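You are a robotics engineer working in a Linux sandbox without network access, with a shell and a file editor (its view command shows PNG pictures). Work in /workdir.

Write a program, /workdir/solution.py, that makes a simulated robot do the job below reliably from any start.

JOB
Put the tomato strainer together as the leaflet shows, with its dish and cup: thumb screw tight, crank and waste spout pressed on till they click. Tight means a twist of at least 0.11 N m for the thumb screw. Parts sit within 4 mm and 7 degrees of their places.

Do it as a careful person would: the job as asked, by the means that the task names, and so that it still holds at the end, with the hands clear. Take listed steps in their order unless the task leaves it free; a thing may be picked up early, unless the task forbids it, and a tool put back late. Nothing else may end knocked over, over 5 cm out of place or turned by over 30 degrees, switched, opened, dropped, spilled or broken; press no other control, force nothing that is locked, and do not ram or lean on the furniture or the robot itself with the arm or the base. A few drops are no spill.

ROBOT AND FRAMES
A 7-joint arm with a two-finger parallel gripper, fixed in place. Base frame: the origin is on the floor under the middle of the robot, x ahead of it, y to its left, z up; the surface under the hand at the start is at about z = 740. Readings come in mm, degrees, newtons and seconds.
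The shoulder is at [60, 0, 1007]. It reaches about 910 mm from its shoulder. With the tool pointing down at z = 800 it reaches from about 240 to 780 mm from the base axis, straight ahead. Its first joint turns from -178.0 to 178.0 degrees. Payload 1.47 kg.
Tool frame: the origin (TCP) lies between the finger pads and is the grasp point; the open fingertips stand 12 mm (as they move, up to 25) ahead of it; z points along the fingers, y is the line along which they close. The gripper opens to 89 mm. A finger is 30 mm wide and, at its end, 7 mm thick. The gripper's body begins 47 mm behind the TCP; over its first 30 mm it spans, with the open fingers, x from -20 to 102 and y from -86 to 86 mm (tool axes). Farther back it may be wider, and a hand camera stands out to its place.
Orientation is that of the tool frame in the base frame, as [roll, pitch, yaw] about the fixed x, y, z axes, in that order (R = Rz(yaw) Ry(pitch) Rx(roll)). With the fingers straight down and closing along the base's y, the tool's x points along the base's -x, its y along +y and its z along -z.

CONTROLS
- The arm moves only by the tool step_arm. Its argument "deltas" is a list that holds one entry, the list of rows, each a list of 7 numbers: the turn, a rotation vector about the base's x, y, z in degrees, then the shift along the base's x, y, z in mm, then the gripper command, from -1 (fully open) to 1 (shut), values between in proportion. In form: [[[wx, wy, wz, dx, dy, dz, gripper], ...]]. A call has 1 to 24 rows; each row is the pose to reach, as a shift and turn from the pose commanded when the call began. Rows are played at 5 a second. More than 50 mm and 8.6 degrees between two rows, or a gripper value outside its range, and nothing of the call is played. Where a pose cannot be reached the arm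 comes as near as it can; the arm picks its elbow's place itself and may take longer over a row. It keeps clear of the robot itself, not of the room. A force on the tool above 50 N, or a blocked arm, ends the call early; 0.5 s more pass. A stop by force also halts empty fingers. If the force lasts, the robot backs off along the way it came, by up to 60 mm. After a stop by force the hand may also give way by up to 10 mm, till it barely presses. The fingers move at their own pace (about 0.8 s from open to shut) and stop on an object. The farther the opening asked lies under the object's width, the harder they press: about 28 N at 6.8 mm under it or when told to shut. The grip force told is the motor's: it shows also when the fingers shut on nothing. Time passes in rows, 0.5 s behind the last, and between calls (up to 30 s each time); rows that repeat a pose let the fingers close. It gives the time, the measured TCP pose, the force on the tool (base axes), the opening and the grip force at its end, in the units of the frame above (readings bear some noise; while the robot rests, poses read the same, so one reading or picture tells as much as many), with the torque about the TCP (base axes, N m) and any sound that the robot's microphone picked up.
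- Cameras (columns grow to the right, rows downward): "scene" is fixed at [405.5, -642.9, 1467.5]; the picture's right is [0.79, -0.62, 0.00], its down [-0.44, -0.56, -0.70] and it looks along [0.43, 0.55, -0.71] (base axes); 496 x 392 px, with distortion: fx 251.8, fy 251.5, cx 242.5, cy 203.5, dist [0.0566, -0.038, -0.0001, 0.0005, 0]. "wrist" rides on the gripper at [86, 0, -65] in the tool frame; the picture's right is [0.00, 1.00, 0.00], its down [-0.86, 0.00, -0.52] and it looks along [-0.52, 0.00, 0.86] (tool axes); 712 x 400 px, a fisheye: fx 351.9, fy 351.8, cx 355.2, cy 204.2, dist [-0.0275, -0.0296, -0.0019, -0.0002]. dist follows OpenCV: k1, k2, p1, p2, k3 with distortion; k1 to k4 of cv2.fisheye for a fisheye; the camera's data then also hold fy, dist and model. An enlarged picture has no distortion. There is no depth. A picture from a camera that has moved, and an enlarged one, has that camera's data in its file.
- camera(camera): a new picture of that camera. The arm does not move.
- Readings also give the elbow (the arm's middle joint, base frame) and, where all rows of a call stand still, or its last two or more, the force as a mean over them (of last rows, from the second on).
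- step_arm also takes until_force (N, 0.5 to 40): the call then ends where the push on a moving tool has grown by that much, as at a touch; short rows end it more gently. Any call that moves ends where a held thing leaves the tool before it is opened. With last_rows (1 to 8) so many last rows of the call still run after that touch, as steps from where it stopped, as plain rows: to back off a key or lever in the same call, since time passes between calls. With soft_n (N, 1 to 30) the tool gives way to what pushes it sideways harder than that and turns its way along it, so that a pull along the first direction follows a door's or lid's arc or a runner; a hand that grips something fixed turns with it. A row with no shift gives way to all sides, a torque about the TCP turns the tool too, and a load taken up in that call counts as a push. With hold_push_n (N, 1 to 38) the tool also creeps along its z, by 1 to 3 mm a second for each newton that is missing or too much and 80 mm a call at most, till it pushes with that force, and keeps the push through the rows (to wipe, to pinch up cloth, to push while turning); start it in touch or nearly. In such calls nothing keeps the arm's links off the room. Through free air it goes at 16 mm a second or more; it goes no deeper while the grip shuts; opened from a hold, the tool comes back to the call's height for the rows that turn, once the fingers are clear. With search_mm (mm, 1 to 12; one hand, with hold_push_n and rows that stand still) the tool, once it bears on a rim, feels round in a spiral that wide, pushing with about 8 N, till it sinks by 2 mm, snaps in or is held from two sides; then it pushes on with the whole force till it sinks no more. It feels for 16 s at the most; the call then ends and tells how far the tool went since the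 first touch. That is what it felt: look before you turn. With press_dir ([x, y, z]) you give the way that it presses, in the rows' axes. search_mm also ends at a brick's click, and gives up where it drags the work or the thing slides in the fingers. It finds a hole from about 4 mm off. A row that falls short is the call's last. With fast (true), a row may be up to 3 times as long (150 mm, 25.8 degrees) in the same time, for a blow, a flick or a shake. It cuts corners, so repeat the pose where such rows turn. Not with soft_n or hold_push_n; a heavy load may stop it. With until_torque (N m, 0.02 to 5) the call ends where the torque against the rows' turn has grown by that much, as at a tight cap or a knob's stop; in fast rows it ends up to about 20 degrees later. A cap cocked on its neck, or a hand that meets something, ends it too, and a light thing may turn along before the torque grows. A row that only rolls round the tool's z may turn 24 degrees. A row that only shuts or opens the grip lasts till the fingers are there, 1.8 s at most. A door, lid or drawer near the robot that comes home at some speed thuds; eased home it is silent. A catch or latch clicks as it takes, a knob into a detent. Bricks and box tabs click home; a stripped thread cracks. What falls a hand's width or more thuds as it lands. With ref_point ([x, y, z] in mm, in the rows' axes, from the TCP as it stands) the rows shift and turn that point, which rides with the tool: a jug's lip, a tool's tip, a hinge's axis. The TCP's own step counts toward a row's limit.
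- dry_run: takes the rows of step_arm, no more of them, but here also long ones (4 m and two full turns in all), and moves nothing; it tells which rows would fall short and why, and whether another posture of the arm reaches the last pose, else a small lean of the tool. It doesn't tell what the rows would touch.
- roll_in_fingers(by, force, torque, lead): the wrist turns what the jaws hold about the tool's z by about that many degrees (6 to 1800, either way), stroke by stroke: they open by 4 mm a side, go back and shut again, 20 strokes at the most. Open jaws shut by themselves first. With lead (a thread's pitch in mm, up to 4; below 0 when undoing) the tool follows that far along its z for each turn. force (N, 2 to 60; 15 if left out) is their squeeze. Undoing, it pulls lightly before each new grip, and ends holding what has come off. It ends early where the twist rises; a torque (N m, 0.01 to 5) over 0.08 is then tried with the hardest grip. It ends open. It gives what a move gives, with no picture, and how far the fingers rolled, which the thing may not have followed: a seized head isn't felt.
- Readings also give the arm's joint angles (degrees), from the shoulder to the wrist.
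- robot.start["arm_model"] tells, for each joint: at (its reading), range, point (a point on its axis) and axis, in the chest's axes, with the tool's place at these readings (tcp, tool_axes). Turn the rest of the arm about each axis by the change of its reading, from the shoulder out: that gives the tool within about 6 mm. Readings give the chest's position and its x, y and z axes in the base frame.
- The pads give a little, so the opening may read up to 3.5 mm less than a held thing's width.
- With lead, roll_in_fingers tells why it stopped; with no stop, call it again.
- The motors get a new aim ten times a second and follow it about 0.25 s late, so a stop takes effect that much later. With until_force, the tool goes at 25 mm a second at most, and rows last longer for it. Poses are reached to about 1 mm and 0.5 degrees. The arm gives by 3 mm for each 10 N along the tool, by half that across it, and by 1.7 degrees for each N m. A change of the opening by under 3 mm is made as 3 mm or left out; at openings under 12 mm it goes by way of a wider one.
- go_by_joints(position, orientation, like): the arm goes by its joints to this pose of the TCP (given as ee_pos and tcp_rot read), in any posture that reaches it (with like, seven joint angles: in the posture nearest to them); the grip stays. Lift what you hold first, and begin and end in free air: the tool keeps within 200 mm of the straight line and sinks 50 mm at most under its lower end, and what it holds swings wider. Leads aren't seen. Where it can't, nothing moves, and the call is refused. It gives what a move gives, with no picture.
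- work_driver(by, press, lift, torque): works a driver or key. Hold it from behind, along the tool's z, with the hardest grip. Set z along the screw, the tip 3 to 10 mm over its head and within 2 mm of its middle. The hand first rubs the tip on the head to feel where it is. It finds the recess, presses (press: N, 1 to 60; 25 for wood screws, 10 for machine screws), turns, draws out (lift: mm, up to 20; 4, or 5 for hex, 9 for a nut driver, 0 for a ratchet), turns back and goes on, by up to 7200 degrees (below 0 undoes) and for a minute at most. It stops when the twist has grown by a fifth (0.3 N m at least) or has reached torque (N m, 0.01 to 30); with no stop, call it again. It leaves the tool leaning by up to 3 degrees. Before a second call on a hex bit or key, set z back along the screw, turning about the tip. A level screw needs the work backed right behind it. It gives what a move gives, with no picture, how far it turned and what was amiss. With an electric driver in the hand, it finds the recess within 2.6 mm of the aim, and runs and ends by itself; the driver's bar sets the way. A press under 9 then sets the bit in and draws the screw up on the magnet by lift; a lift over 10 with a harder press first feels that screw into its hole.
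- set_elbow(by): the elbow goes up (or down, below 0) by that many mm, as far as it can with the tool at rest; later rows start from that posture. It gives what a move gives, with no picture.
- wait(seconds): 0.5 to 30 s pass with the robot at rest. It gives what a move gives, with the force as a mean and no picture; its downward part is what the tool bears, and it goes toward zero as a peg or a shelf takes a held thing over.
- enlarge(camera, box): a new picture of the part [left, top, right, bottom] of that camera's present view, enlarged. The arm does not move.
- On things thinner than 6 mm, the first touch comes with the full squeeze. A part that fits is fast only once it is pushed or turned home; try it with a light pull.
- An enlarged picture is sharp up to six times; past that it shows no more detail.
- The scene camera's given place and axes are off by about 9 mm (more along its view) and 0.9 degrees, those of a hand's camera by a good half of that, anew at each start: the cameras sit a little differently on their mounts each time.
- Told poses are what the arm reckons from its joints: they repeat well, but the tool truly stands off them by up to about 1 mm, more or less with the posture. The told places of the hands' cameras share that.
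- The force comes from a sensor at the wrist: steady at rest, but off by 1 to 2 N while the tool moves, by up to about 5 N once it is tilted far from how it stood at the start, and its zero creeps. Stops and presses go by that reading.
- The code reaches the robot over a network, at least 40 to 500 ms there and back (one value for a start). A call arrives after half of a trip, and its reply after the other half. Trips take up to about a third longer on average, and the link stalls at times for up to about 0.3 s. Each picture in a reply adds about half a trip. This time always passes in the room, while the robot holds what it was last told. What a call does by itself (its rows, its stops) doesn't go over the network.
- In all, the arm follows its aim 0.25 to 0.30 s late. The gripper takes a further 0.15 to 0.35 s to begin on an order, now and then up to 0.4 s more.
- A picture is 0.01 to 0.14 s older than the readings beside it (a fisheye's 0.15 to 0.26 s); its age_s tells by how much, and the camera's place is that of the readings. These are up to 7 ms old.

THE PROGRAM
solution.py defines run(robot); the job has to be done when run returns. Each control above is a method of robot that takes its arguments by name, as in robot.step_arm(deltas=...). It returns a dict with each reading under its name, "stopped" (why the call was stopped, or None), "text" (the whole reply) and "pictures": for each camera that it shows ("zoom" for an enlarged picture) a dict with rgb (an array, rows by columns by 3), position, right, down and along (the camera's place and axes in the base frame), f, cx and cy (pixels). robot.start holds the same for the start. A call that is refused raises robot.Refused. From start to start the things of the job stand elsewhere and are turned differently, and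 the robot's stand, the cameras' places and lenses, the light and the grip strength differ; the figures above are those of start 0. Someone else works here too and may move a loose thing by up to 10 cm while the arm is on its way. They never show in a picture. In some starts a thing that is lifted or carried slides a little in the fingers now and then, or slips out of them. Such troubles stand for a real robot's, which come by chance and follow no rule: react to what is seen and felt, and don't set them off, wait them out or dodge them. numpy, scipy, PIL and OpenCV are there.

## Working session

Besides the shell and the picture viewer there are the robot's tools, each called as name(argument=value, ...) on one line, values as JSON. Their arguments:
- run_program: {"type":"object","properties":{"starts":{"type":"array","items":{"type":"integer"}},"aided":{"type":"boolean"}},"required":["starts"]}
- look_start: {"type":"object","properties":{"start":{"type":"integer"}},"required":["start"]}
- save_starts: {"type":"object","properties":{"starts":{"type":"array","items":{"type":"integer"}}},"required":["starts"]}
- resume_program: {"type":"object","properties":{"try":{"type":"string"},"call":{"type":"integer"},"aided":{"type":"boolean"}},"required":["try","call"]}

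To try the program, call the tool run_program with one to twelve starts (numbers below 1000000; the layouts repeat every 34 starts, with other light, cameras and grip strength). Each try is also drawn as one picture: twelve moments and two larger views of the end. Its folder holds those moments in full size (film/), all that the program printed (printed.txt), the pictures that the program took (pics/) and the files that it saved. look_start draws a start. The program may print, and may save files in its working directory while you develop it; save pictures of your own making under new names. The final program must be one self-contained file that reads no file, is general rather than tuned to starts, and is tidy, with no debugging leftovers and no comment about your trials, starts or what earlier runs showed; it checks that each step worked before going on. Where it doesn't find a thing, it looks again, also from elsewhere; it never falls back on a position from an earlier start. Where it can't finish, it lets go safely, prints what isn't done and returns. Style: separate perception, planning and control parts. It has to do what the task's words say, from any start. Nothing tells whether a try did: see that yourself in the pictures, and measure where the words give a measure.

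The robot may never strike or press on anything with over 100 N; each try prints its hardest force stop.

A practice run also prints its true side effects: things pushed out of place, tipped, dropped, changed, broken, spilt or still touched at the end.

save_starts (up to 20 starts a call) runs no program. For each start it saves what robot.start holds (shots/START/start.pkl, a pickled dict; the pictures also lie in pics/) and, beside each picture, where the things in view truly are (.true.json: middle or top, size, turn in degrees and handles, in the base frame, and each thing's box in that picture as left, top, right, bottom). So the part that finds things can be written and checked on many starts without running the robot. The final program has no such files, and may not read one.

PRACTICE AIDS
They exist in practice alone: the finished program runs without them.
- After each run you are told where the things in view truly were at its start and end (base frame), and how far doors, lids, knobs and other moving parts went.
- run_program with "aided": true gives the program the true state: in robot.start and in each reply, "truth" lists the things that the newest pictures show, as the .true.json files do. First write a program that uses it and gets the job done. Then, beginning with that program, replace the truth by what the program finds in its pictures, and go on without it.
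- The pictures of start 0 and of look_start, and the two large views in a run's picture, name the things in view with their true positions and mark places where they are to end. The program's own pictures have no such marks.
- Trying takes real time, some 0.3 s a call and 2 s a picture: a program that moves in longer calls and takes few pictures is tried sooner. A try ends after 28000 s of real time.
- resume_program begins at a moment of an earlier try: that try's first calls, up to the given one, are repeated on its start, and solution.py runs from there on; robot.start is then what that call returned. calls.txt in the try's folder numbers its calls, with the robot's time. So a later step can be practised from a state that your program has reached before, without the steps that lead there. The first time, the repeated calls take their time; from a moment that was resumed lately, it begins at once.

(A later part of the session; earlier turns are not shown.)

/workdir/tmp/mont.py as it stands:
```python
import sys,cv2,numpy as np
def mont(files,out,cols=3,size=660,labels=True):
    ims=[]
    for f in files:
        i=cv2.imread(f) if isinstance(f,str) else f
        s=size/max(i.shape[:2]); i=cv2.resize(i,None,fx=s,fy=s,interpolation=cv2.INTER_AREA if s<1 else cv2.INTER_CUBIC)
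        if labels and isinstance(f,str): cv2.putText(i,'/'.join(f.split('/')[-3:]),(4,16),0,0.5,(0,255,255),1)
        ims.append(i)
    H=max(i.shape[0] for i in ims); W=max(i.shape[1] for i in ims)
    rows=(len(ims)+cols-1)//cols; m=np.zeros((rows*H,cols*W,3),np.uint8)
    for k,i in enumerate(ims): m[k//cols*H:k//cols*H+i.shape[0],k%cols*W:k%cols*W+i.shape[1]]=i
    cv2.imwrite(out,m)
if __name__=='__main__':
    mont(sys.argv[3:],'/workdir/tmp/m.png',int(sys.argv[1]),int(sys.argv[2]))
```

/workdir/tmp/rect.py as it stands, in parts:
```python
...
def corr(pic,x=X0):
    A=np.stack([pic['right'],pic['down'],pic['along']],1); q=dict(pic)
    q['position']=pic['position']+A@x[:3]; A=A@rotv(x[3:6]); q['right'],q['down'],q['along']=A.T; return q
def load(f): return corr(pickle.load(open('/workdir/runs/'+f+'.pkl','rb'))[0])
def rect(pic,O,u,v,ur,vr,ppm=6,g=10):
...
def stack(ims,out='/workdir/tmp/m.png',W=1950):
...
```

View /workdir/tmp/m.png

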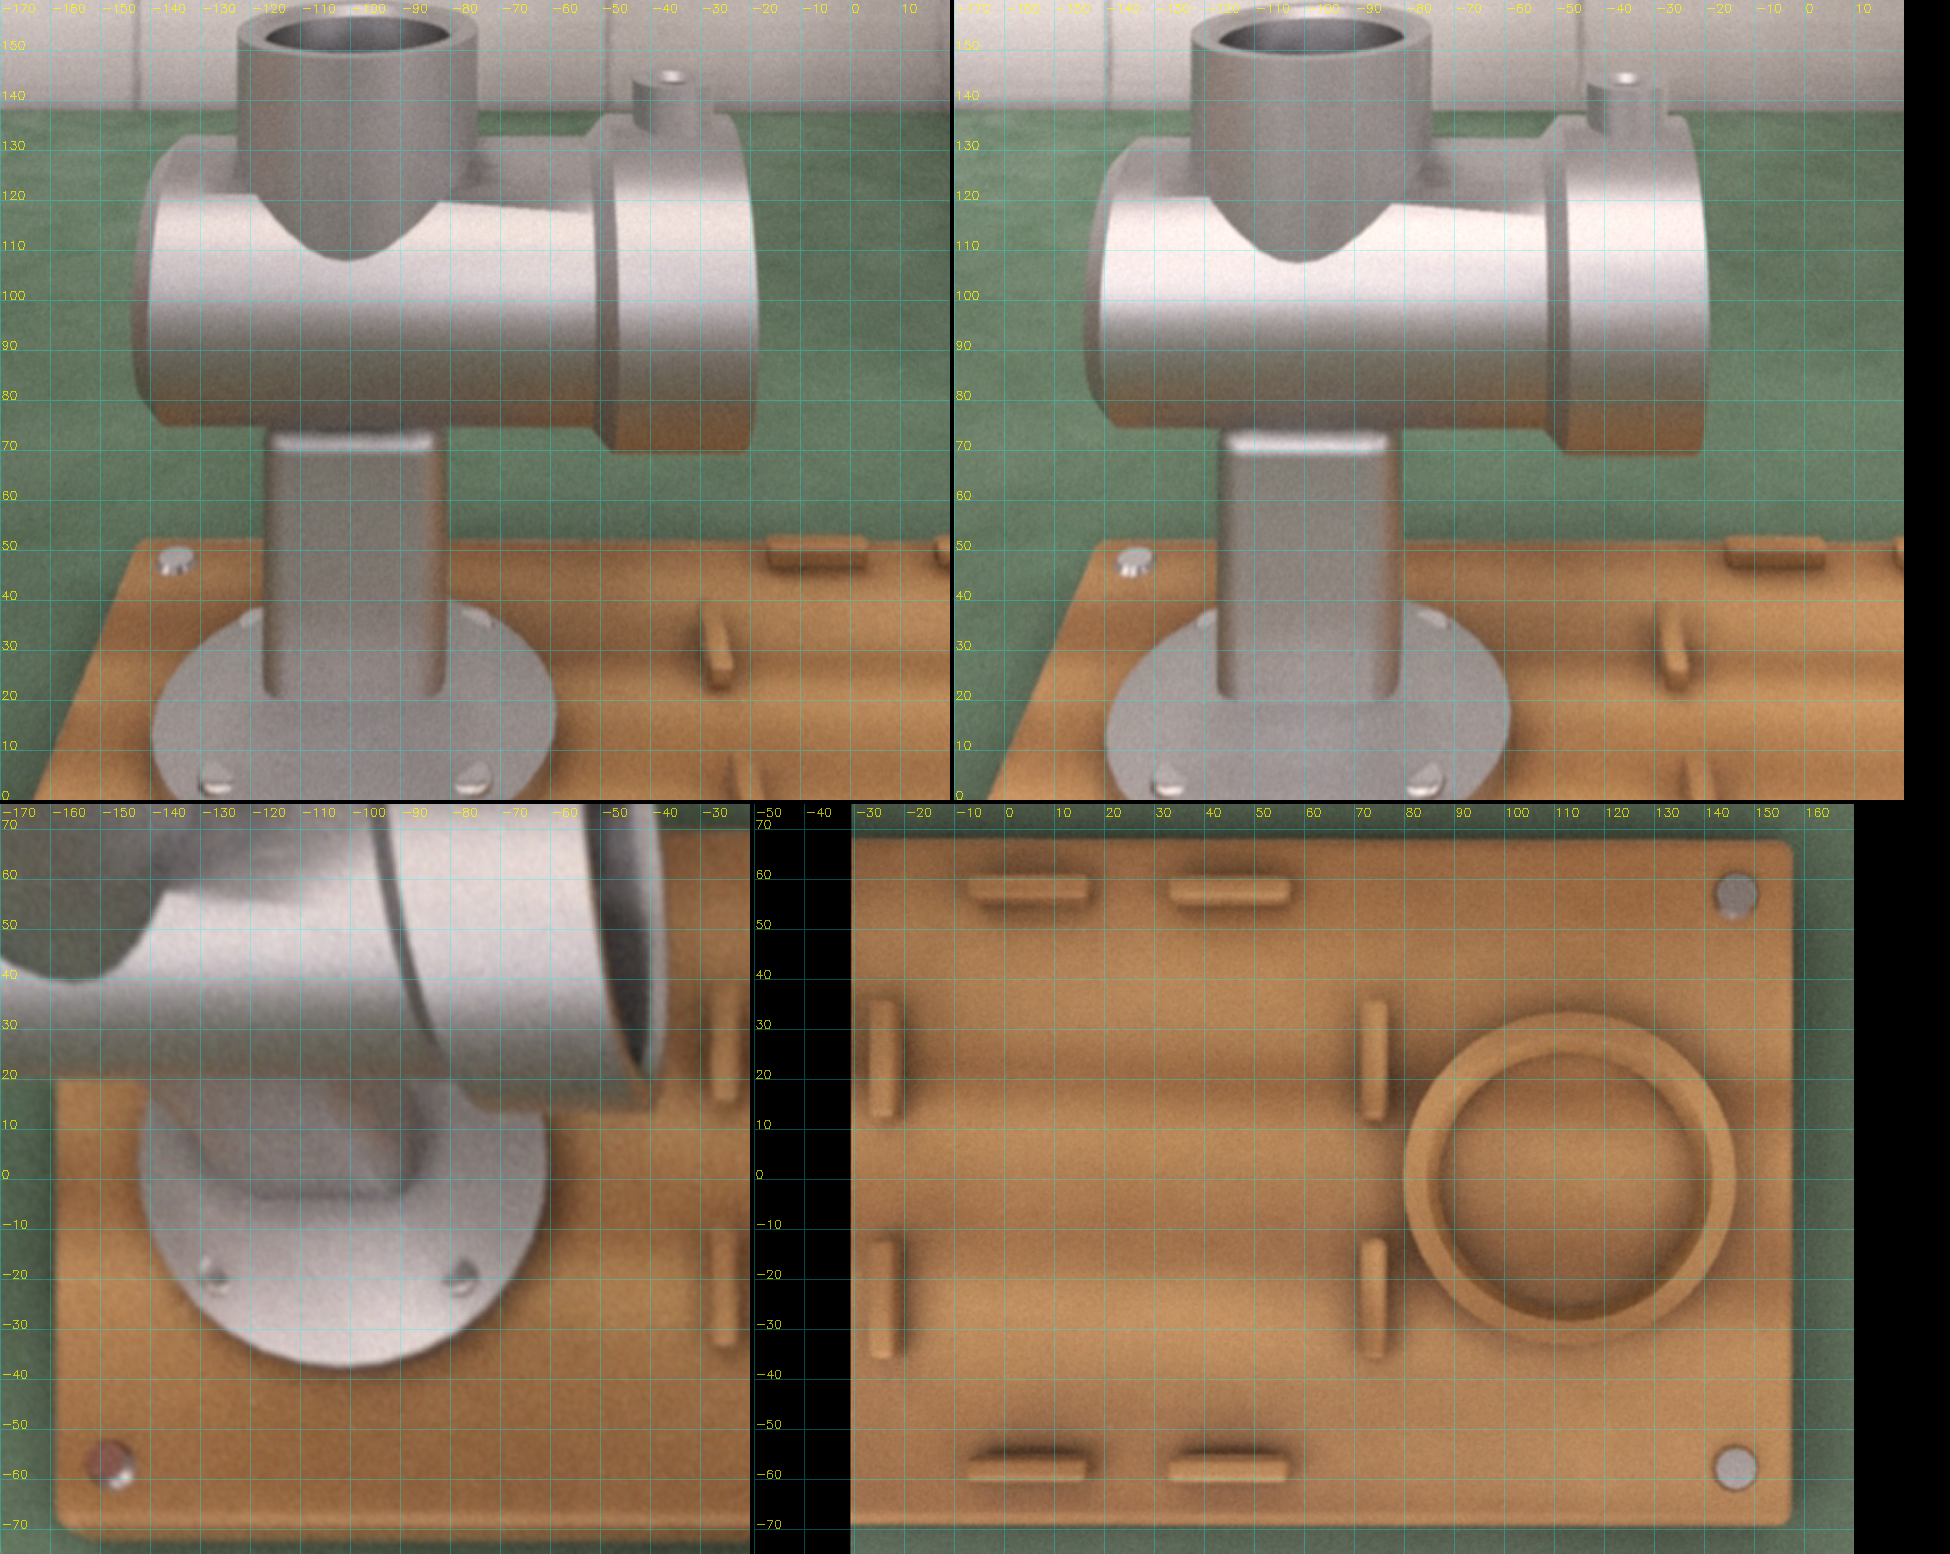

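```bash
cd /workdir/tmp; cat > a.py <<'E'
from rect import *
def d(y): return np.array([np.cos(np.radians(y)),np.sin(np.radians(y)),0])
ax=d(96)
stack([rect(load('005_start0/auger_top1'),[466,24,786],ax,None,(-120,20),(-25,25),7),
rect(load('005_start0/auger_top2'),[466,24,786],ax,None,(-15,120),(-25,25),7),
rect(load('005_start0/screen_top'),[488,-188,786],ax,None,(-62,62),(-30,30),7),
rect(load('005_start0/spout_top'),[500.5,-313,786],ax,None,(-35,35),(-30,30),7),
rect(load('005_start0/bush_top'),[451,181,786],ax,None,(-25,25),(-30,30),7),
rect(load('006_start0/screw_top'),[529,583,752.5],d(-28),None,(-25,25),(-20,20),10),
rect(load('007_start0/plunger_side'),[647,278,740],[0,0,1],None,(-5,135),(-25,25),7),
rect(load('007_start0/cup_side'),[684,-179,740],[0,0,1],None,(-10,62),(-32,32),6),
rect(load('006_start0/crank_top'),[482,343,751],d(7),d(97),(-52,52),(-42,42),6),
rect(load('007_start0/hopper_side'),[690,402,740],[0,0,1],None,(-10,110),(-62,62),5),
rect(load('006_start0/block_top'),[500,472,764],d(90),d(180),(-62,62),(-35,35),5),
])
E
python3 a.py
```

```text
(no output)
```

View /workdir/tmp/m.png

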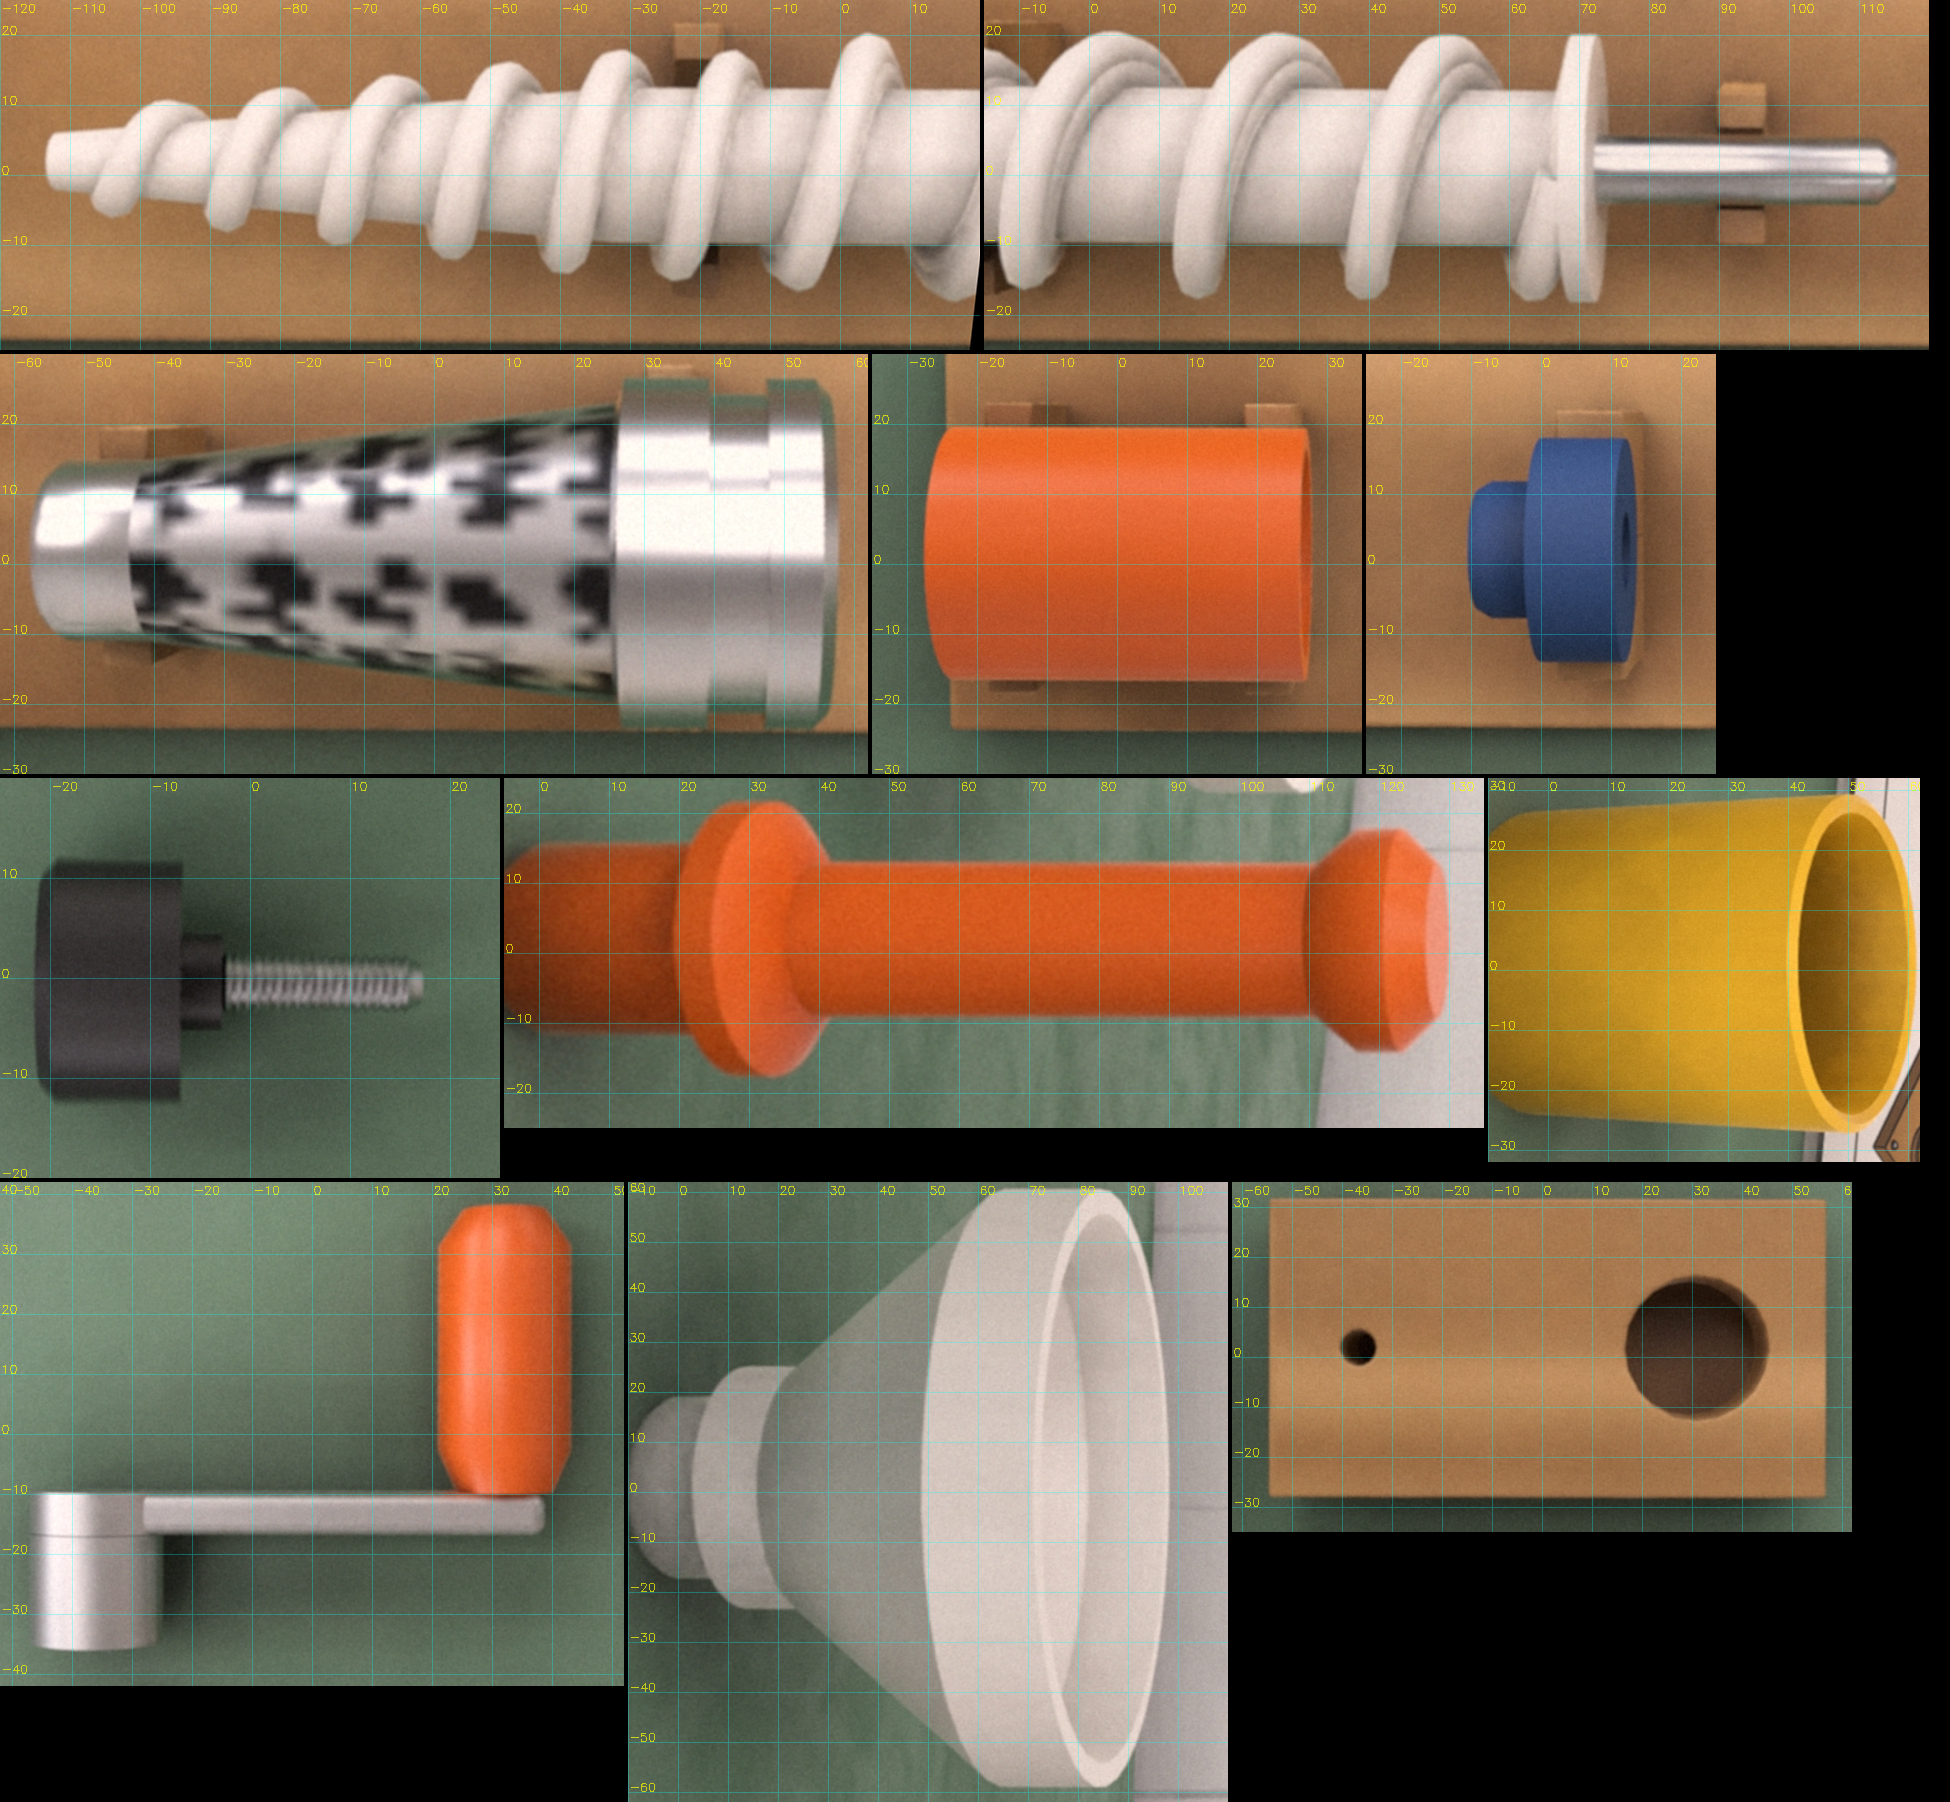

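```bash
cd /workdir/src; cat > 00_head.py <<'E'
"""Puts the tomato strainer together as its leaflet shows.

Order of work: dish, cup, auger, screen, thumb screw, bushing, crank, spout,
hopper, plunger.  Lengths are in mm, angles in degrees, poses are 4x4 matrices
in the robot's base frame.

Parts of this file: geometry, models, perception, planning, control, the job.
"""
import cv2
import numpy as np
from scipy.ndimage import gaussian_filter1d
from scipy.spatial.transform import Rotation


# =============================================================================
# Geometry
# =============================================================================

X, Y, Z = np.eye(3)


def unit(v):
    v = np.asarray(v, float)
    return v / np.maximum(np.linalg.norm(v, axis=-1, keepdims=True), 1e-12)


def norm(v):
    return float(np.linalg.norm(v))


def rot(vector):
    """Rotation matrix of a rotation vector in degrees."""
    return Rotation.from_rotvec(np.array(vector, float), degrees=True).as_matrix()


def rotvec(matrix):
    return Rotation.from_matrix(matrix).as_rotvec(degrees=True)


def pose(position=(0, 0, 0), axes=None):
    T = np.eye(4)
    T[:3, 3] = position
    if axes is not None:
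        T[:3, :3] = axes
    return T


def inverse(T):
    return pose(-T[:3, :3].T @ T[:3, 3], T[:3, :3].T)


def apply(T, points):
    return np.asarray(points, float) @ T[:3, :3].T + T[:3, 3]


def shifted(T, shift):
    return pose(T[:3, 3] + shift, T[:3, :3])


def turned(T, vector, about):
    """T turned by a rotation vector about the given point."""
    R = rot(vector)
    return pose(np.asarray(about) - R @ about, R) @ T


def axes_from(z, x):
    """Axes with the given z, and with x as near as can be to the given one."""
    z = unit(z)
    y = unit(np.cross(z, x))
    return np.column_stack([np.cross(y, z), y, z])


def bearing(degrees):
    """Level unit vector with that heading."""
    return rot(Z * degrees)[:, 0]


def heading(v):
    return float(np.degrees(np.arctan2(v[1], v[0])))


def angle_between(a, b):
    return float(np.degrees(np.arccos(np.clip(unit(a) @ unit(b), -1, 1))))


def shortest_turn(a, b):
    """Rotation vector that takes direction a to direction b."""
    return unit(np.cross(a, b)) * angle_between(a, b)


def wrapped(degrees):
    return (degrees + 180) % 360 - 180


E
cat > 10_shapes.py <<'E'
# =============================================================================
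# Models: solids, the parts, the stand
# =============================================================================

class Lathe:
    """Solid of revolution about its z; profile is a closed list of (r, z)."""

    def __init__(self, colour, profile, place=None, smooth=()):
        self.colour = colour
        self.profile = np.array(profile, float)
        self.place = pose() if place is None else place
        self.faces = [(a, b) for a, b in zip(self.profile, np.roll(self.profile, -1, 0))
                      if a[0] > 0 or b[0] > 0]
        self.creases = [p for i, p in enumerate(self.profile) if p[0] > 0 and i not in smooth]

    @staticmethod
    def ring(r, z, count):
        a = np.arange(count) * 2 * np.pi / count
        return np.column_stack([r * np.cos(a), r * np.sin(a), np.full(count, z)])

    def edges(self, eye, spacing):
        """Points and tangents of the creases, and of the outline seen from the eye."""
        points, tangents = [], []
        for r, z in self.creases:
            ring = self.ring(r, z, max(10, int(2 * np.pi * r / spacing)))
            points.append(ring)
            tangents.append(np.cross(Z, ring))
        for (r0, z0), (r1, z1) in self.faces:
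            if z1 - z0 < 1:
                continue
            cosine = (r0 + (r1 - r0) / (z1 - z0) * (eye[2] - z0)) / max(np.hypot(*eye[:2]), 1e-6)
            if abs(cosine) >= 1:
                continue
            for side in (-1, 1):
                out = bearing(heading(eye) + side * np.degrees(np.arccos(cosine)))
                line = sample_line(r0 * out + z0 * Z, r1 * out + z1 * Z, spacing / 2)
                points.append(line[0])
                tangents.append(line[1])
        return np.vstack(points), np.vstack(tangents)

    def hides(self, points, rays):
        hidden = np.zeros(len(points), bool)
        p, d = points[:, :2], rays[:, :2]
        with np.errstate(divide='ignore', invalid='ignore'):
            for (r0, z0), (r1, z1) in self.faces:
                if z0 == z1:
                    s = (z0 - points[:, 2]) / rays[:, 2]
                    r = np.linalg.norm(p + d * s[:, None], axis=1)
                    hidden |= (s > 0) & (r > min(r0, r1)) & (r < max(r0, r1))
                    continue
                slope = (r1 - r0) / (z1 - z0)
                r, dr = r0 + slope * (points[:, 2] - z0), slope * rays[:, 2]
                a, b, c = (d * d).sum(1) - dr * dr, (p * d).sum(1) - r * dr, (p * p).sum(1) - r * r
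                root = np.sqrt(b * b - a * c)
                for s in ((-b - root) / a, (-b + root) / a):
                    z = points[:, 2] + s * rays[:, 2]
                    hidden |= (s > 0) & (z > min(z0, z1)) & (z < max(z0, z1))
        return hidden

    def lumps(self):
        """Point sets whose convex hulls make up the solid's outer form."""
        return [np.vstack([self.ring(*a, 20), self.ring(*b, 20)]) for a, b in self.faces if b[1] > a[1]]

    def distance(self, points):
        """Distance of points from the surface, below zero inside."""
        flat = np.column_stack([np.hypot(points[:, 0], points[:, 1]), points[:, 2]])
        nearest = np.full(len(points), np.inf)
        inside = np.zeros(len(points), bool)
        for a, b in self.faces:
            t = np.clip((flat - a) @ (b - a) / ((b - a) @ (b - a)), 0, 1)
            nearest = np.minimum(nearest, np.linalg.norm(flat - a - t[:, None] * (b - a), axis=1))
            if a[1] != b[1]:
                t = (flat[:, 1] - a[1]) / (b[1] - a[1])
                inside ^= (t >= 0) & (t < 1) & (flat[:, 0] < a[0] + t * (b[0] - a[0]))
        return np.where(inside, -nearest, nearest)


class Block:
    """Box between two corners, with its upright edges rounded; with a wall, an open tray."""

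    def __init__(self, colour, low, high, place=None, corner=0.0, wall=0.0):
        self.colour, self.corner, self.wall = colour, corner, wall
        low, high = np.array(low, float), np.array(high, float)
        self.half = (high - low) / 2
        self.place = (pose() if place is None else place) @ pose((low + high) / 2)

    def loop(self, z, inset=0.0):
        radius = max(self.corner - inset, 0.0)
        arc = (0, 30, 60, 90) if radius else (0,)
        reach = self.half * (1, 1, 0) - (radius + inset) * (X + Y)
        return np.array([reach * np.sign(bearing(q + 45)) + radius * bearing(q + a) + z * Z
                         for q in (0, 90, 180, 270) for a in arc])

    def edges(self, eye, spacing):
        loops = [self.loop(self.half[2]), self.loop(-self.half[2])]
        lines = [] if self.corner else list(zip(*loops))
        if self.wall:
            loops.append(self.loop(self.half[2], self.wall))
        for loop in loops:
            lines += zip(loop, np.roll(loop, -1, 0))
        points, tangents = zip(*(sample_line(a, b, spacing) for a, b in lines))
        return np.vstack(points), np.vstack(tangents)

    def hides(self, points, rays):
        half = self.half - 0.3 * self.corner * (X + Y)
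        with np.errstate(divide='ignore', invalid='ignore'):
            a, b = (-half - points) / rays, (half - points) / rays
            enter, leave = np.minimum(a, b).max(1), np.maximum(a, b).min(1)
            hidden = leave > np.maximum(enter, 0)
            if self.wall:
                hidden &= (points + rays * np.maximum(enter, 0)[:, None])[:, 2] < half[2] - 1
        return hidden

    def lumps(self):
        return [np.vstack([self.loop(self.half[2]), self.loop(-self.half[2])])]

    def distance(self, points):
        q = np.abs(points[:, :2]) - self.half[:2] + self.corner
        side = np.linalg.norm(np.maximum(q, 0), axis=1) + np.minimum(q.max(1), 0) - self.corner
        q = np.column_stack([side, np.abs(points[:, 2]) - self.half[2]])
        outer = np.linalg.norm(np.maximum(q, 0), axis=1) + np.minimum(q.max(1), 0)
        if not self.wall:
            return outer
        return np.maximum(outer, np.minimum(-side - self.wall, points[:, 2] + self.half[2] - self.wall))


class Coil:
    """Round bead wound about z; stations lists (z, outer radius) for each half turn."""

    def __init__(self, colour, stations, bead):
        self.colour, self.bead, self.place = colour, bead, pose()
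        stations = np.array(stations, float)
        steps = np.arange(len(stations))
        t = np.arange(0, steps[-1] + 1e-6, 1 / 18)
        r = np.interp(t, steps, stations[:, 1]) - bead
        self.path = np.column_stack([r * np.cos(np.pi * t), r * np.sin(np.pi * t),
                                     np.interp(t, steps, stations[:, 0])])

    def edges(self, eye, spacing):
        tangents = np.gradient(self.path, axis=0)
        out = self.bead * unit(np.cross(tangents, eye - self.path))
        return np.vstack([self.path + out, self.path - out]), np.vstack([tangents, tangents])

    def hides(self, points, rays):
        along = rays @ self.path.T - (points * rays).sum(1)[:, None]
        square = (points ** 2).sum(1)[:, None] + (self.path ** 2).sum(1) - 2 * points @ self.path.T
        return ((along > 0) & (square - along ** 2 < (0.9 * self.bead) ** 2)).any(1)

    def lumps(self):
        ball = self.bead * np.vstack([np.eye(3), -np.eye(3)])
        return [(self.path[i:i + 7:3, None] + ball).reshape(-1, 3) for i in range(0, len(self.path) - 1, 6)]

    def distance(self, points):
        return np.linalg.norm(points[:, None] - self.path[::3], axis=2).min(1) - self.bead


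def sample_line(a, b, spacing):
    count = max(1, int(norm(b - a) / spacing))
    t = (np.arange(count)[:, None] + 0.5) / count
    return a + t * (b - a), np.tile(b - a, (count, 1))


class Shape:
    """A thing made of solids."""

    def __init__(self, *solids):
        self.solids = solids
        self.lumps = [(s.colour, apply(s.place, lump)) for s in solids for lump in s.lumps()]
        self.points = np.vstack([lump for _, lump in self.lumps])
        self.centre = (self.points.min(0) + self.points.max(0)) / 2
        self.radius = float(np.linalg.norm(self.points - self.centre, axis=1).max())

    def edges(self, T, eye, spacing):
        """Points and tangents, in the base frame, of the edges that the eye sees."""
        points, tangents = [], []
        for solid in self.solids:
            place = T @ solid.place
            p, t = solid.edges(apply(inverse(place), eye), spacing)
            points.append(apply(place, p))
            tangents.append(unit(t) @ place[:3, :3].T)
        points, tangents = np.vstack(points), np.vstack(tangents)
        seen = ~self.hides(T, points, eye)
        return points[seen], tangents[seen]

    def hides(self, T, points, eye):
        """Which of the points the thing, at T, hides from the eye."""
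        rays = unit(eye - points)
        hidden = np.zeros(len(points), bool)
        for solid in self.solids:
            place = T @ solid.place
            hidden |= solid.hides(apply(inverse(place), points + 0.8 * rays), rays @ place[:3, :3])
        return hidden

    def distance(self, T, points):
        return np.min([s.distance(apply(inverse(T @ s.place), points)) for s in self.solids], axis=0)


E
cat > 15_parts.py <<'E'
def rod(colour, *outline, **more):
    """Solid lathe from its outer (r, z) points, by rising z."""
    return Lathe(colour, [*outline, (0, outline[-1][1]), (0, outline[0][1])], **more)


# The stand's frame lies on the table under the throat; its x points to the spout.
AXIS_HEIGHT = 103.0
BARREL = pose((0, 0, AXIS_HEIGHT), axes_from(X, -Z))
BOARD_TOP, THROAT_TOP, BOSS_TOP = 12.0, 154.0, 144.5
REAR_X, BOSS_X, MOUTH_X = -40.0, 63.0, 77.0

STAND = Shape(
    Block('wood', (-59, -69, 0), (257, 69, BOARD_TOP), corner=2),
    Lathe('grey', [(26, -38), (26, 47), (30.5, 51), (30.5, MOUTH_X), (27, MOUTH_X), (25.5, 75), (25.5, 50),
                   (22, 50), (20, 47), (20, -30), (10, -30), (10, -38), (11.5, REAR_X), (23, REAR_X)], BARREL),
    Lathe('grey', [(24, 112), (24, THROAT_TOP), (20, THROAT_TOP), (18.5, 152), (18.5, 112)], smooth=(0, 4)),
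    Lathe('grey', [(8, 130), (8, BOSS_TOP), (4, BOSS_TOP), (2.8, 143), (2.8, 130)], pose((BOSS_X, 0, 0)), smooth=(0, 4)),
    rod('grey', (40, BOARD_TOP), (40, 17)),
    Block('grey', (-18, -11, 17), (18, 11, 80), corner=3),
    *(rod('grey', (4.2, BOARD_TOP), (4.2, 13.6), place=pose((x, y, 0)), smooth=(0,))
      for x in (-48, 246) for y in (-58, 58)))

SHAPES = {
    'dish': Shape(Block('white', (-45, -54, 0), (45, 54, 42), corner=10, wall=2.5)),
    'cup': Shape(Lathe('yellow', [(25, 0), (28, 52), (25.3, 52), (22.4, 3), (0, 3), (0, 0)], smooth=(3,))),
    'auger': Shape(rod('grey', (3, 0), (4.6, 2), (4.6, 42)),
                   rod('white', (19, 42), (19, 46), (11, 46), (11, 147), (4, 227), smooth=(2, 3)),
                   Coil('white', [(51, 18.8), (63, 18.8), (75, 18.8), (87, 18.8), (99, 18.8), (111, 18.8),
                                  (121.5, 17.7), (129.5, 16.3), (137.5, 16.3), (145.5, 16.3), (153.7, 15.4),
                                  (161.8, 14.5), (170, 13.5), (178, 12.6), (186, 11.7), (194.3, 10.7),
                                  (202.4, 9.8), (210.5, 8.8), (218.5, 8)], 2.7)),
    'screen': Shape(Lathe('grey', [(23, 0), (25, 2), (25, 9), (22.8, 9), (22.8, 17), (25, 17), (25, 30), (21.3, 30),
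                                   (13, 96), (13, 108), (11.5, 110), (9, 110), (18, 0)])),
    'screw': Shape(rod('grey', (1.3, 0), (2.5, 1.5), (2.5, 20)),
                   rod('black', (4.7, 20), (4.7, 24), (12.2, 24), (12.2, 36.5), (10.5, 38))),
    'bushing': Shape(Lathe('blue', [(8, 0), (9.7, 2), (9.7, 9), (16, 9), (16, 21), (5, 21), (5, 2), (6.5, 0)])),
    'crank': Shape(Lathe('grey', [(10.5, 0), (10.5, 26), (0, 26), (0, 19), (5, 19), (5, 1.5), (6.5, 0)], smooth=(3, 4)),
                   Block('grey', (9, -7, 19.5), (74.5, 7, 25.5)),
                   rod('orange', (7, 26), (11, 33), (11, 67), (7, 72), place=pose((68, 0, 0)))),
    'spout': Shape(Lathe('orange', [(18, 0), (18, 50), (10, 50), (10, 14), (13.5, 14), (13.5, 2), (15.5, 0)])),
    'hopper': Shape(Lathe('white', [(18, 0), (18, 14), (24, 14), (24, 26), (59, 68), (59, 88), (54.5, 88), (54.5, 70),
                                    (20, 29), (14.5, 26), (14.5, 0)], smooth=(7, 8, 9))),
    'plunger': Shape(rod('orange', (13.5, 0), (13.5, 28), (19.5, 28), (19.5, 34), (11, 40), (11, 112), (16, 119),
                         (16, 124), (10, 129), smooth=(1, 4, 5))),
    'block': Shape(Block('wood', (-56, -30, 0), (56, 30, 24)),
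                   Lathe('wood', [(3.6, 23), (3.6, 24), (3.5, 24), (3.5, 23)], pose((-37, 0, 0)), smooth=(0, 1, 3)),
                   Lathe('wood', [(14.4, 23), (14.4, 24), (14.3, 24), (14.3, 23)], pose((31, 0, 0)), smooth=(0, 1, 3))),
}


E
cat > 20_view.py <<'E'
# =============================================================================
# Perception: pictures, and fitting shapes to their edges
# =============================================================================

class View:
    """A picture with its camera; mount is the correction of the camera's told pose."""

    def __init__(self, picture, mount, tool=None, covers=()):
        self.rgb = np.ascontiguousarray(picture['rgb'])
        told = axes_from(picture['along'], picture['right'])
        self.told = pose(picture['position'], told)
        self.camera = self.told @ mount
        self.focal = np.array([picture['f'], picture.get('fy', picture['f'])])
        self.middle = np.array([picture['cx'], picture['cy']])
        self.fisheye = np.array(picture['dist']) if picture.get('model') == 'fisheye' else None
        self.tool = tool
        self.covers = list(covers)
        self.size = np.array(self.rgb.shape[1::-1])
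        lab = cv2.cvtColor(self.rgb.astype(np.float32) / 255, cv2.COLOR_RGB2Lab)
        self.lab = cv2.GaussianBlur(lab * np.float32((1, 1.6, 1.6)), (0, 0), 0.7)

    @property
    def eye(self):
        return self.camera[:3, 3]

    def bend(self, angle):
        return angle * (1 + sum(k * angle ** (2 * i + 2) for i, k in enumerate(self.fisheye)))

    def project(self, points):
        c = apply(inverse(self.camera), np.atleast_2d(points))
        if self.fisheye is None:
            scale = 1 / np.maximum(c[:, 2], 1e-3)
        else:
            r = np.maximum(np.hypot(c[:, 0], c[:, 1]), 1e-9)
            angle = np.arctan2(r, c[:, 2])
            scale = np.where(angle < 1.3, self.bend(angle), angle) / r
        return self.middle + self.focal * c[:, :2] * scale[:, None]

    def rays(self, pixels):
        xy = (np.atleast_2d(pixels) - self.middle) / self.focal
        if self.fisheye is not None:
            angles = np.linspace(0, 1.3, 200)
            r = np.maximum(np.linalg.norm(xy, axis=1), 1e-9)
            xy = xy * (np.tan(np.interp(r, self.bend(angles), angles)) / r)[:, None]
        return unit(np.column_stack([xy, np.ones(len(xy))])) @ self.camera[:3, :3].T

    def at_height(self, pixels, z):
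        """Where the rays of the pixels meet the level z."""
        rays = self.rays(pixels)
        return self.eye + rays * ((z - self.eye[2]) / np.minimum(rays[:, 2], -1e-3))[:, None]

    def holds(self, pixels, margin=0):
        return np.all((pixels >= margin) & (pixels <= self.size - 1 - margin), axis=1)

    def scale_at(self, point):
        """Pixels to the mm."""
        return self.focal[0] / norm(point - self.eye)


class Matches:
    """The picture's edges that lie nearest to a shape's, within reach (mm)."""
    FAINT, CLEAR = 0.7, 3.0

    def __init__(self, view, shape, T, reach):
        self.view = view
        scale = view.scale_at(apply(T, shape.centre))
        points, tangents = shape.edges(T, view.eye, max(7 / scale, shape.radius / 50))
        pixels = view.project(points)
        along = view.project(points + 0.1 * tangents) - pixels
        keep = view.holds(pixels, 4) & (np.linalg.norm(along, axis=1) > 0.025 * scale)
        for cover, place in view.covers:
            if cover is not shape:
                keep[keep] = ~cover.hides(place, points[keep], view.eye)
        self.points = apply(inverse(T), points[keep])
        self.count = int(keep.sum())
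        along = unit(along[keep])
        self.normals = along[:, ::-1] * (-1, 1)
        self.span = max(reach * scale, 2.0)
        self.targets, self.weights = pixels[keep], np.zeros(self.count)
        if self.count:
            self.search(along)

    def search(self, along):
        step = max(self.span / 20, 0.5)
        offsets = np.arange(-int(self.span / step) - 4, int(self.span / step) + 5) * step
        line = self.targets[:, None] + offsets[:, None] * self.normals[:, None]
        profile = np.mean([cv2.remap(self.view.lab, np.float32(line + k * along[:, None]), None, cv2.INTER_LINEAR,
                                     borderMode=cv2.BORDER_REPLICATE) for k in (-3, -1, 1, 3)], axis=0)
        slope = gaussian_filter1d(profile, 1.3, axis=1, order=1, mode='nearest')
        strength = np.linalg.norm(slope, axis=2) / min(step, 1.0)
        before, here, after = strength[:, :-2], strength[:, 1:-1], strength[:, 2:]
        peaks = (here >= before) & (here > after) & (here > self.FAINT) & (np.abs(offsets[1:-1]) <= self.span)
        score = peaks * np.sqrt(here) * np.exp(-(offsets[1:-1] / self.span) ** 2)
        pick = np.arange(self.count), score.argmax(1)
        a, b, c = before[pick], here[pick], after[pick]
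        found = offsets[1:-1][pick[1]] + step * np.clip(0.5 * (c - a) / np.maximum(2 * b - a - c, 1e-6), -1, 1)
        self.targets = self.targets + found[:, None] * self.normals
        self.weights = peaks[pick] * np.minimum(b / self.CLEAR, 1.0)

    def errors(self, T):
        return ((self.view.project(apply(T, self.points)) - self.targets) * self.normals).sum(1)

    def linearised(self, T):
        """Points, errors (pixels), the errors' gradients by the points, and robust weights."""
        points, errors = apply(T, self.points), self.errors(T)
        gradients = np.column_stack([(self.errors(shifted(T, 0.05 * axis)) - errors) / 0.05 for axis in (X, Y, Z)])
        return points, errors, gradients, self.weights / (1 + (errors / max(self.span / 5, 0.7)) ** 2) ** 1.5


def motion_columns(points, gradients, frame):
    """How errors change as the points shift along (mm) and turn about (degrees) a frame's axes."""
    turning = np.cross(points - frame[:3, 3], gradients) * np.pi / 180
    return np.hstack([gradients @ frame[:3, :3], turning @ frame[:3, :3]])


def motion(six):
    return pose(six[:3], rot(six[3:]))


EDGE_NOISE = 2.5  # pixels; generous, since the errors of neighbouring points go together


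def fit_pose(shape, guess, views, spread, frame=None, reaches=(4, 2, 1, 0.5)):
    """Refines a pose.  spread: how far the guess may be off along and about the frame's axes."""
    if frame is None:
        frame = pose(apply(guess, shape.centre))
    six, T = np.zeros(6), guess
    prior = np.diag(1 / np.square(spread))
    for reach in reaches:
        matches = [Matches(view, shape, T, reach) for view in views]
        for _ in range(4):
            H, g = prior.copy(), prior @ six
            for match in matches:
                points, errors, gradients, weights = match.linearised(T)
                J = motion_columns(points, gradients, frame @ pose(six[:3]))
                H += J.T @ (J * weights[:, None]) / EDGE_NOISE ** 2
                g += J.T @ (weights * errors) / EDGE_NOISE ** 2
            six = six - np.linalg.solve(H, g)
            T = frame @ motion(six) @ inverse(frame) @ guess
    return T


def agreement(shape, T, views, within=0.45):
    """Share of the shape's visible edges that the pictures show at their place."""
    hits = count = 0
    for view in views:
        match = Matches(view, shape, T, 2 * within)
        hits += (match.weights * (np.abs(match.errors(T)) < max(match.span / 2, 1.2))).sum()
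        count += match.count
    return hits / max(count, 30)


def fit_stand_and_mount(stand, mount, views, reaches=(6, 4, 2, 1, 1, 0.6, 0.6)):
    """Fits the stand's pose and the camera's seat on the hand to several views at once."""
    spread = [50, 50, 5, 0.15, 0.15, 20] + [6, 6, 6, 1, 1, 1] + [0.25, 0.25, 0.25, 0.03, 0.03, 0.03] * len(views)
    prior, state = np.diag(1 / np.square(spread)), np.zeros(len(spread))
    T, seat = stand, mount
    for reach in reaches:
        matches = [Matches(view, STAND, T, reach) for view in views]
        for _ in range(3):
            H, g = prior.copy(), prior @ state
            for i, match in enumerate(matches):
                points, errors, gradients, weights = match.linearised(T)
                J = np.zeros((len(points), len(state)))
                J[:, :6] = motion_columns(points, gradients, T)
                J[:, 6:12] = J[:, 12 + 6 * i:18 + 6 * i] = -motion_columns(points, gradients, match.view.camera)
                H += J.T @ (J * weights[:, None]) / EDGE_NOISE ** 2
                g += J.T @ (weights * errors) / EDGE_NOISE ** 2
            state = state - np.linalg.solve(H, g)
            T, seat = stand @ motion(state[:6]), mount @ motion(state[6:12])
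            for i, view in enumerate(views):
                view.camera = view.told @ seat @ motion(state[12 + 6 * i:18 + 6 * i])
    return T, seat


E
cd ..; cat > tmp/dev.py <<'E'
import glob,pickle,sys,time,os,json
sys.path.insert(0,'/workdir/tmp')
from mont import mont
for f in sorted(glob.glob('/workdir/src/*.py')): exec(compile(open(f).read(),f,'exec'))
np.set_printoptions(precision=2,suppress=True,linewidth=200)
def loadv(f,mount=np.eye(4)): return View(pickle.load(open('/workdir/runs/'+f+'.pkl','rb'))[0],mount)
def overlay(v,items,crop=True,size=640):
    im=v.rgb[:,:,::-1].copy(); allp=[]
    for sh,T in items:
        p,_=sh.edges(T,v.eye,4/v.scale_at(apply(T,sh.centre))); 
        for c,pl in v.covers:
            if c is not sh: p=p[~c.hides(pl,p,v.eye)]
        u=v.project(p); allp.append(u[v.holds(u)])
    u=np.vstack(allp)
    if not len(u): return im
    lo=np.maximum(u.min(0)-25,0).astype(int); hi=np.minimum(u.max(0)+25,v.size).astype(int)
    if not crop: lo=np.zeros(2,int); hi=v.size
    s=size/max(hi-lo); im=cv2.resize(im[lo[1]:hi[1],lo[0]:hi[0]],None,fx=s,fy=s,interpolation=cv2.INTER_CUBIC)
    for q in (u-lo+0.5)*s-0.5: cv2.circle(im,(int(q[0]*16),int(q[1]*16)),10,(255,0,255),-1,cv2.LINE_AA,4)
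    return im
def six(T): return np.r_[T[:3,3],rotvec(T[:3,:3])]
E
cat > tmp/a.py <<'E'
from dev import *
M=motion(np.array([0.37,2.9,-1.44,-0.42,0.68,-0.14]))
fs=[f'007_start0/cal{i}' for i in range(9)]+['006_start0/board_all','006_start0/board_top','006_start0/body_top','007_start0/side','007_start0/side2','007_start0/mouth2','007_start0/mouth']
vs=[loadv(f,M) for f in fs]
S=pose((668.1,171.3,740),rot(Z*-90.07))
t=time.time(); S,M=fit_stand_and_mount(S,M,vs); print(time.time()-t,six(S),six(M))
for v in vs: print(six(inverse(v.told@M)@v.camera),agreement(STAND,S,[v]))
mont([overlay(vs[i],[(STAND,S)]) for i in (3,6,11,12,14,15)],'m.png',3,640)
pickle.dump((S,M,[v.camera for v in vs]),open('cal0.pkl','wb'))
E
cd tmp; python3 a.py
```

```text
1.669297695159912 [667.75 171.18 741.36   0.04   0.12 -89.96] [ 0.23  2.8  -1.07 -0.45  0.72 -0.24]
[-0.1   0.07 -0.05 -0.01 -0.   -0.  ] 0.57738966
[ 0.28 -0.07  0.08  0.01  0.03  0.  ] 0.6025
[-0.42  0.09  0.08 -0.01 -0.04 -0.  ] 0.63111234
[ 0.09  0.37 -0.06 -0.02 -0.    0.01] 0.63302666
[ 0.13  0.08  0.01 -0.    0.01  0.  ] 0.595257
[-0.05 -0.23 -0.14  0.01 -0.    0.01] 0.63539517
[-0.    0.18 -0.   -0.01  0.    0.  ] 0.6196131
[ 0.06 -0.03  0.08  0.    0.01 -0.  ] 0.5915018
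[-0.05  0.45  0.04 -0.04 -0.   -0.01] 0.59096545
[-0.23  0.08 -0.05 -0.01 -0.02 -0.  ] 0.67574537
[-0.08  0.07  0.09 -0.01 -0.01 -0.  ] 0.6518333
[ 0.12  0.07  0.05 -0.01  0.01  0.  ] 0.47659296
[-0.1   0.02 -0.02 -0.   -0.01 -0.  ] 0.4071123
[ 0.09 -0.17 -0.03  0.02  0.01  0.  ] 0.41286632
[ 0.14 -0.57 -0.03  0.05  0.01 -0.  ] 0.48720297
[ 0.11 -0.4  -0.06  0.03  0.01  0.  ] 0.5916107
```

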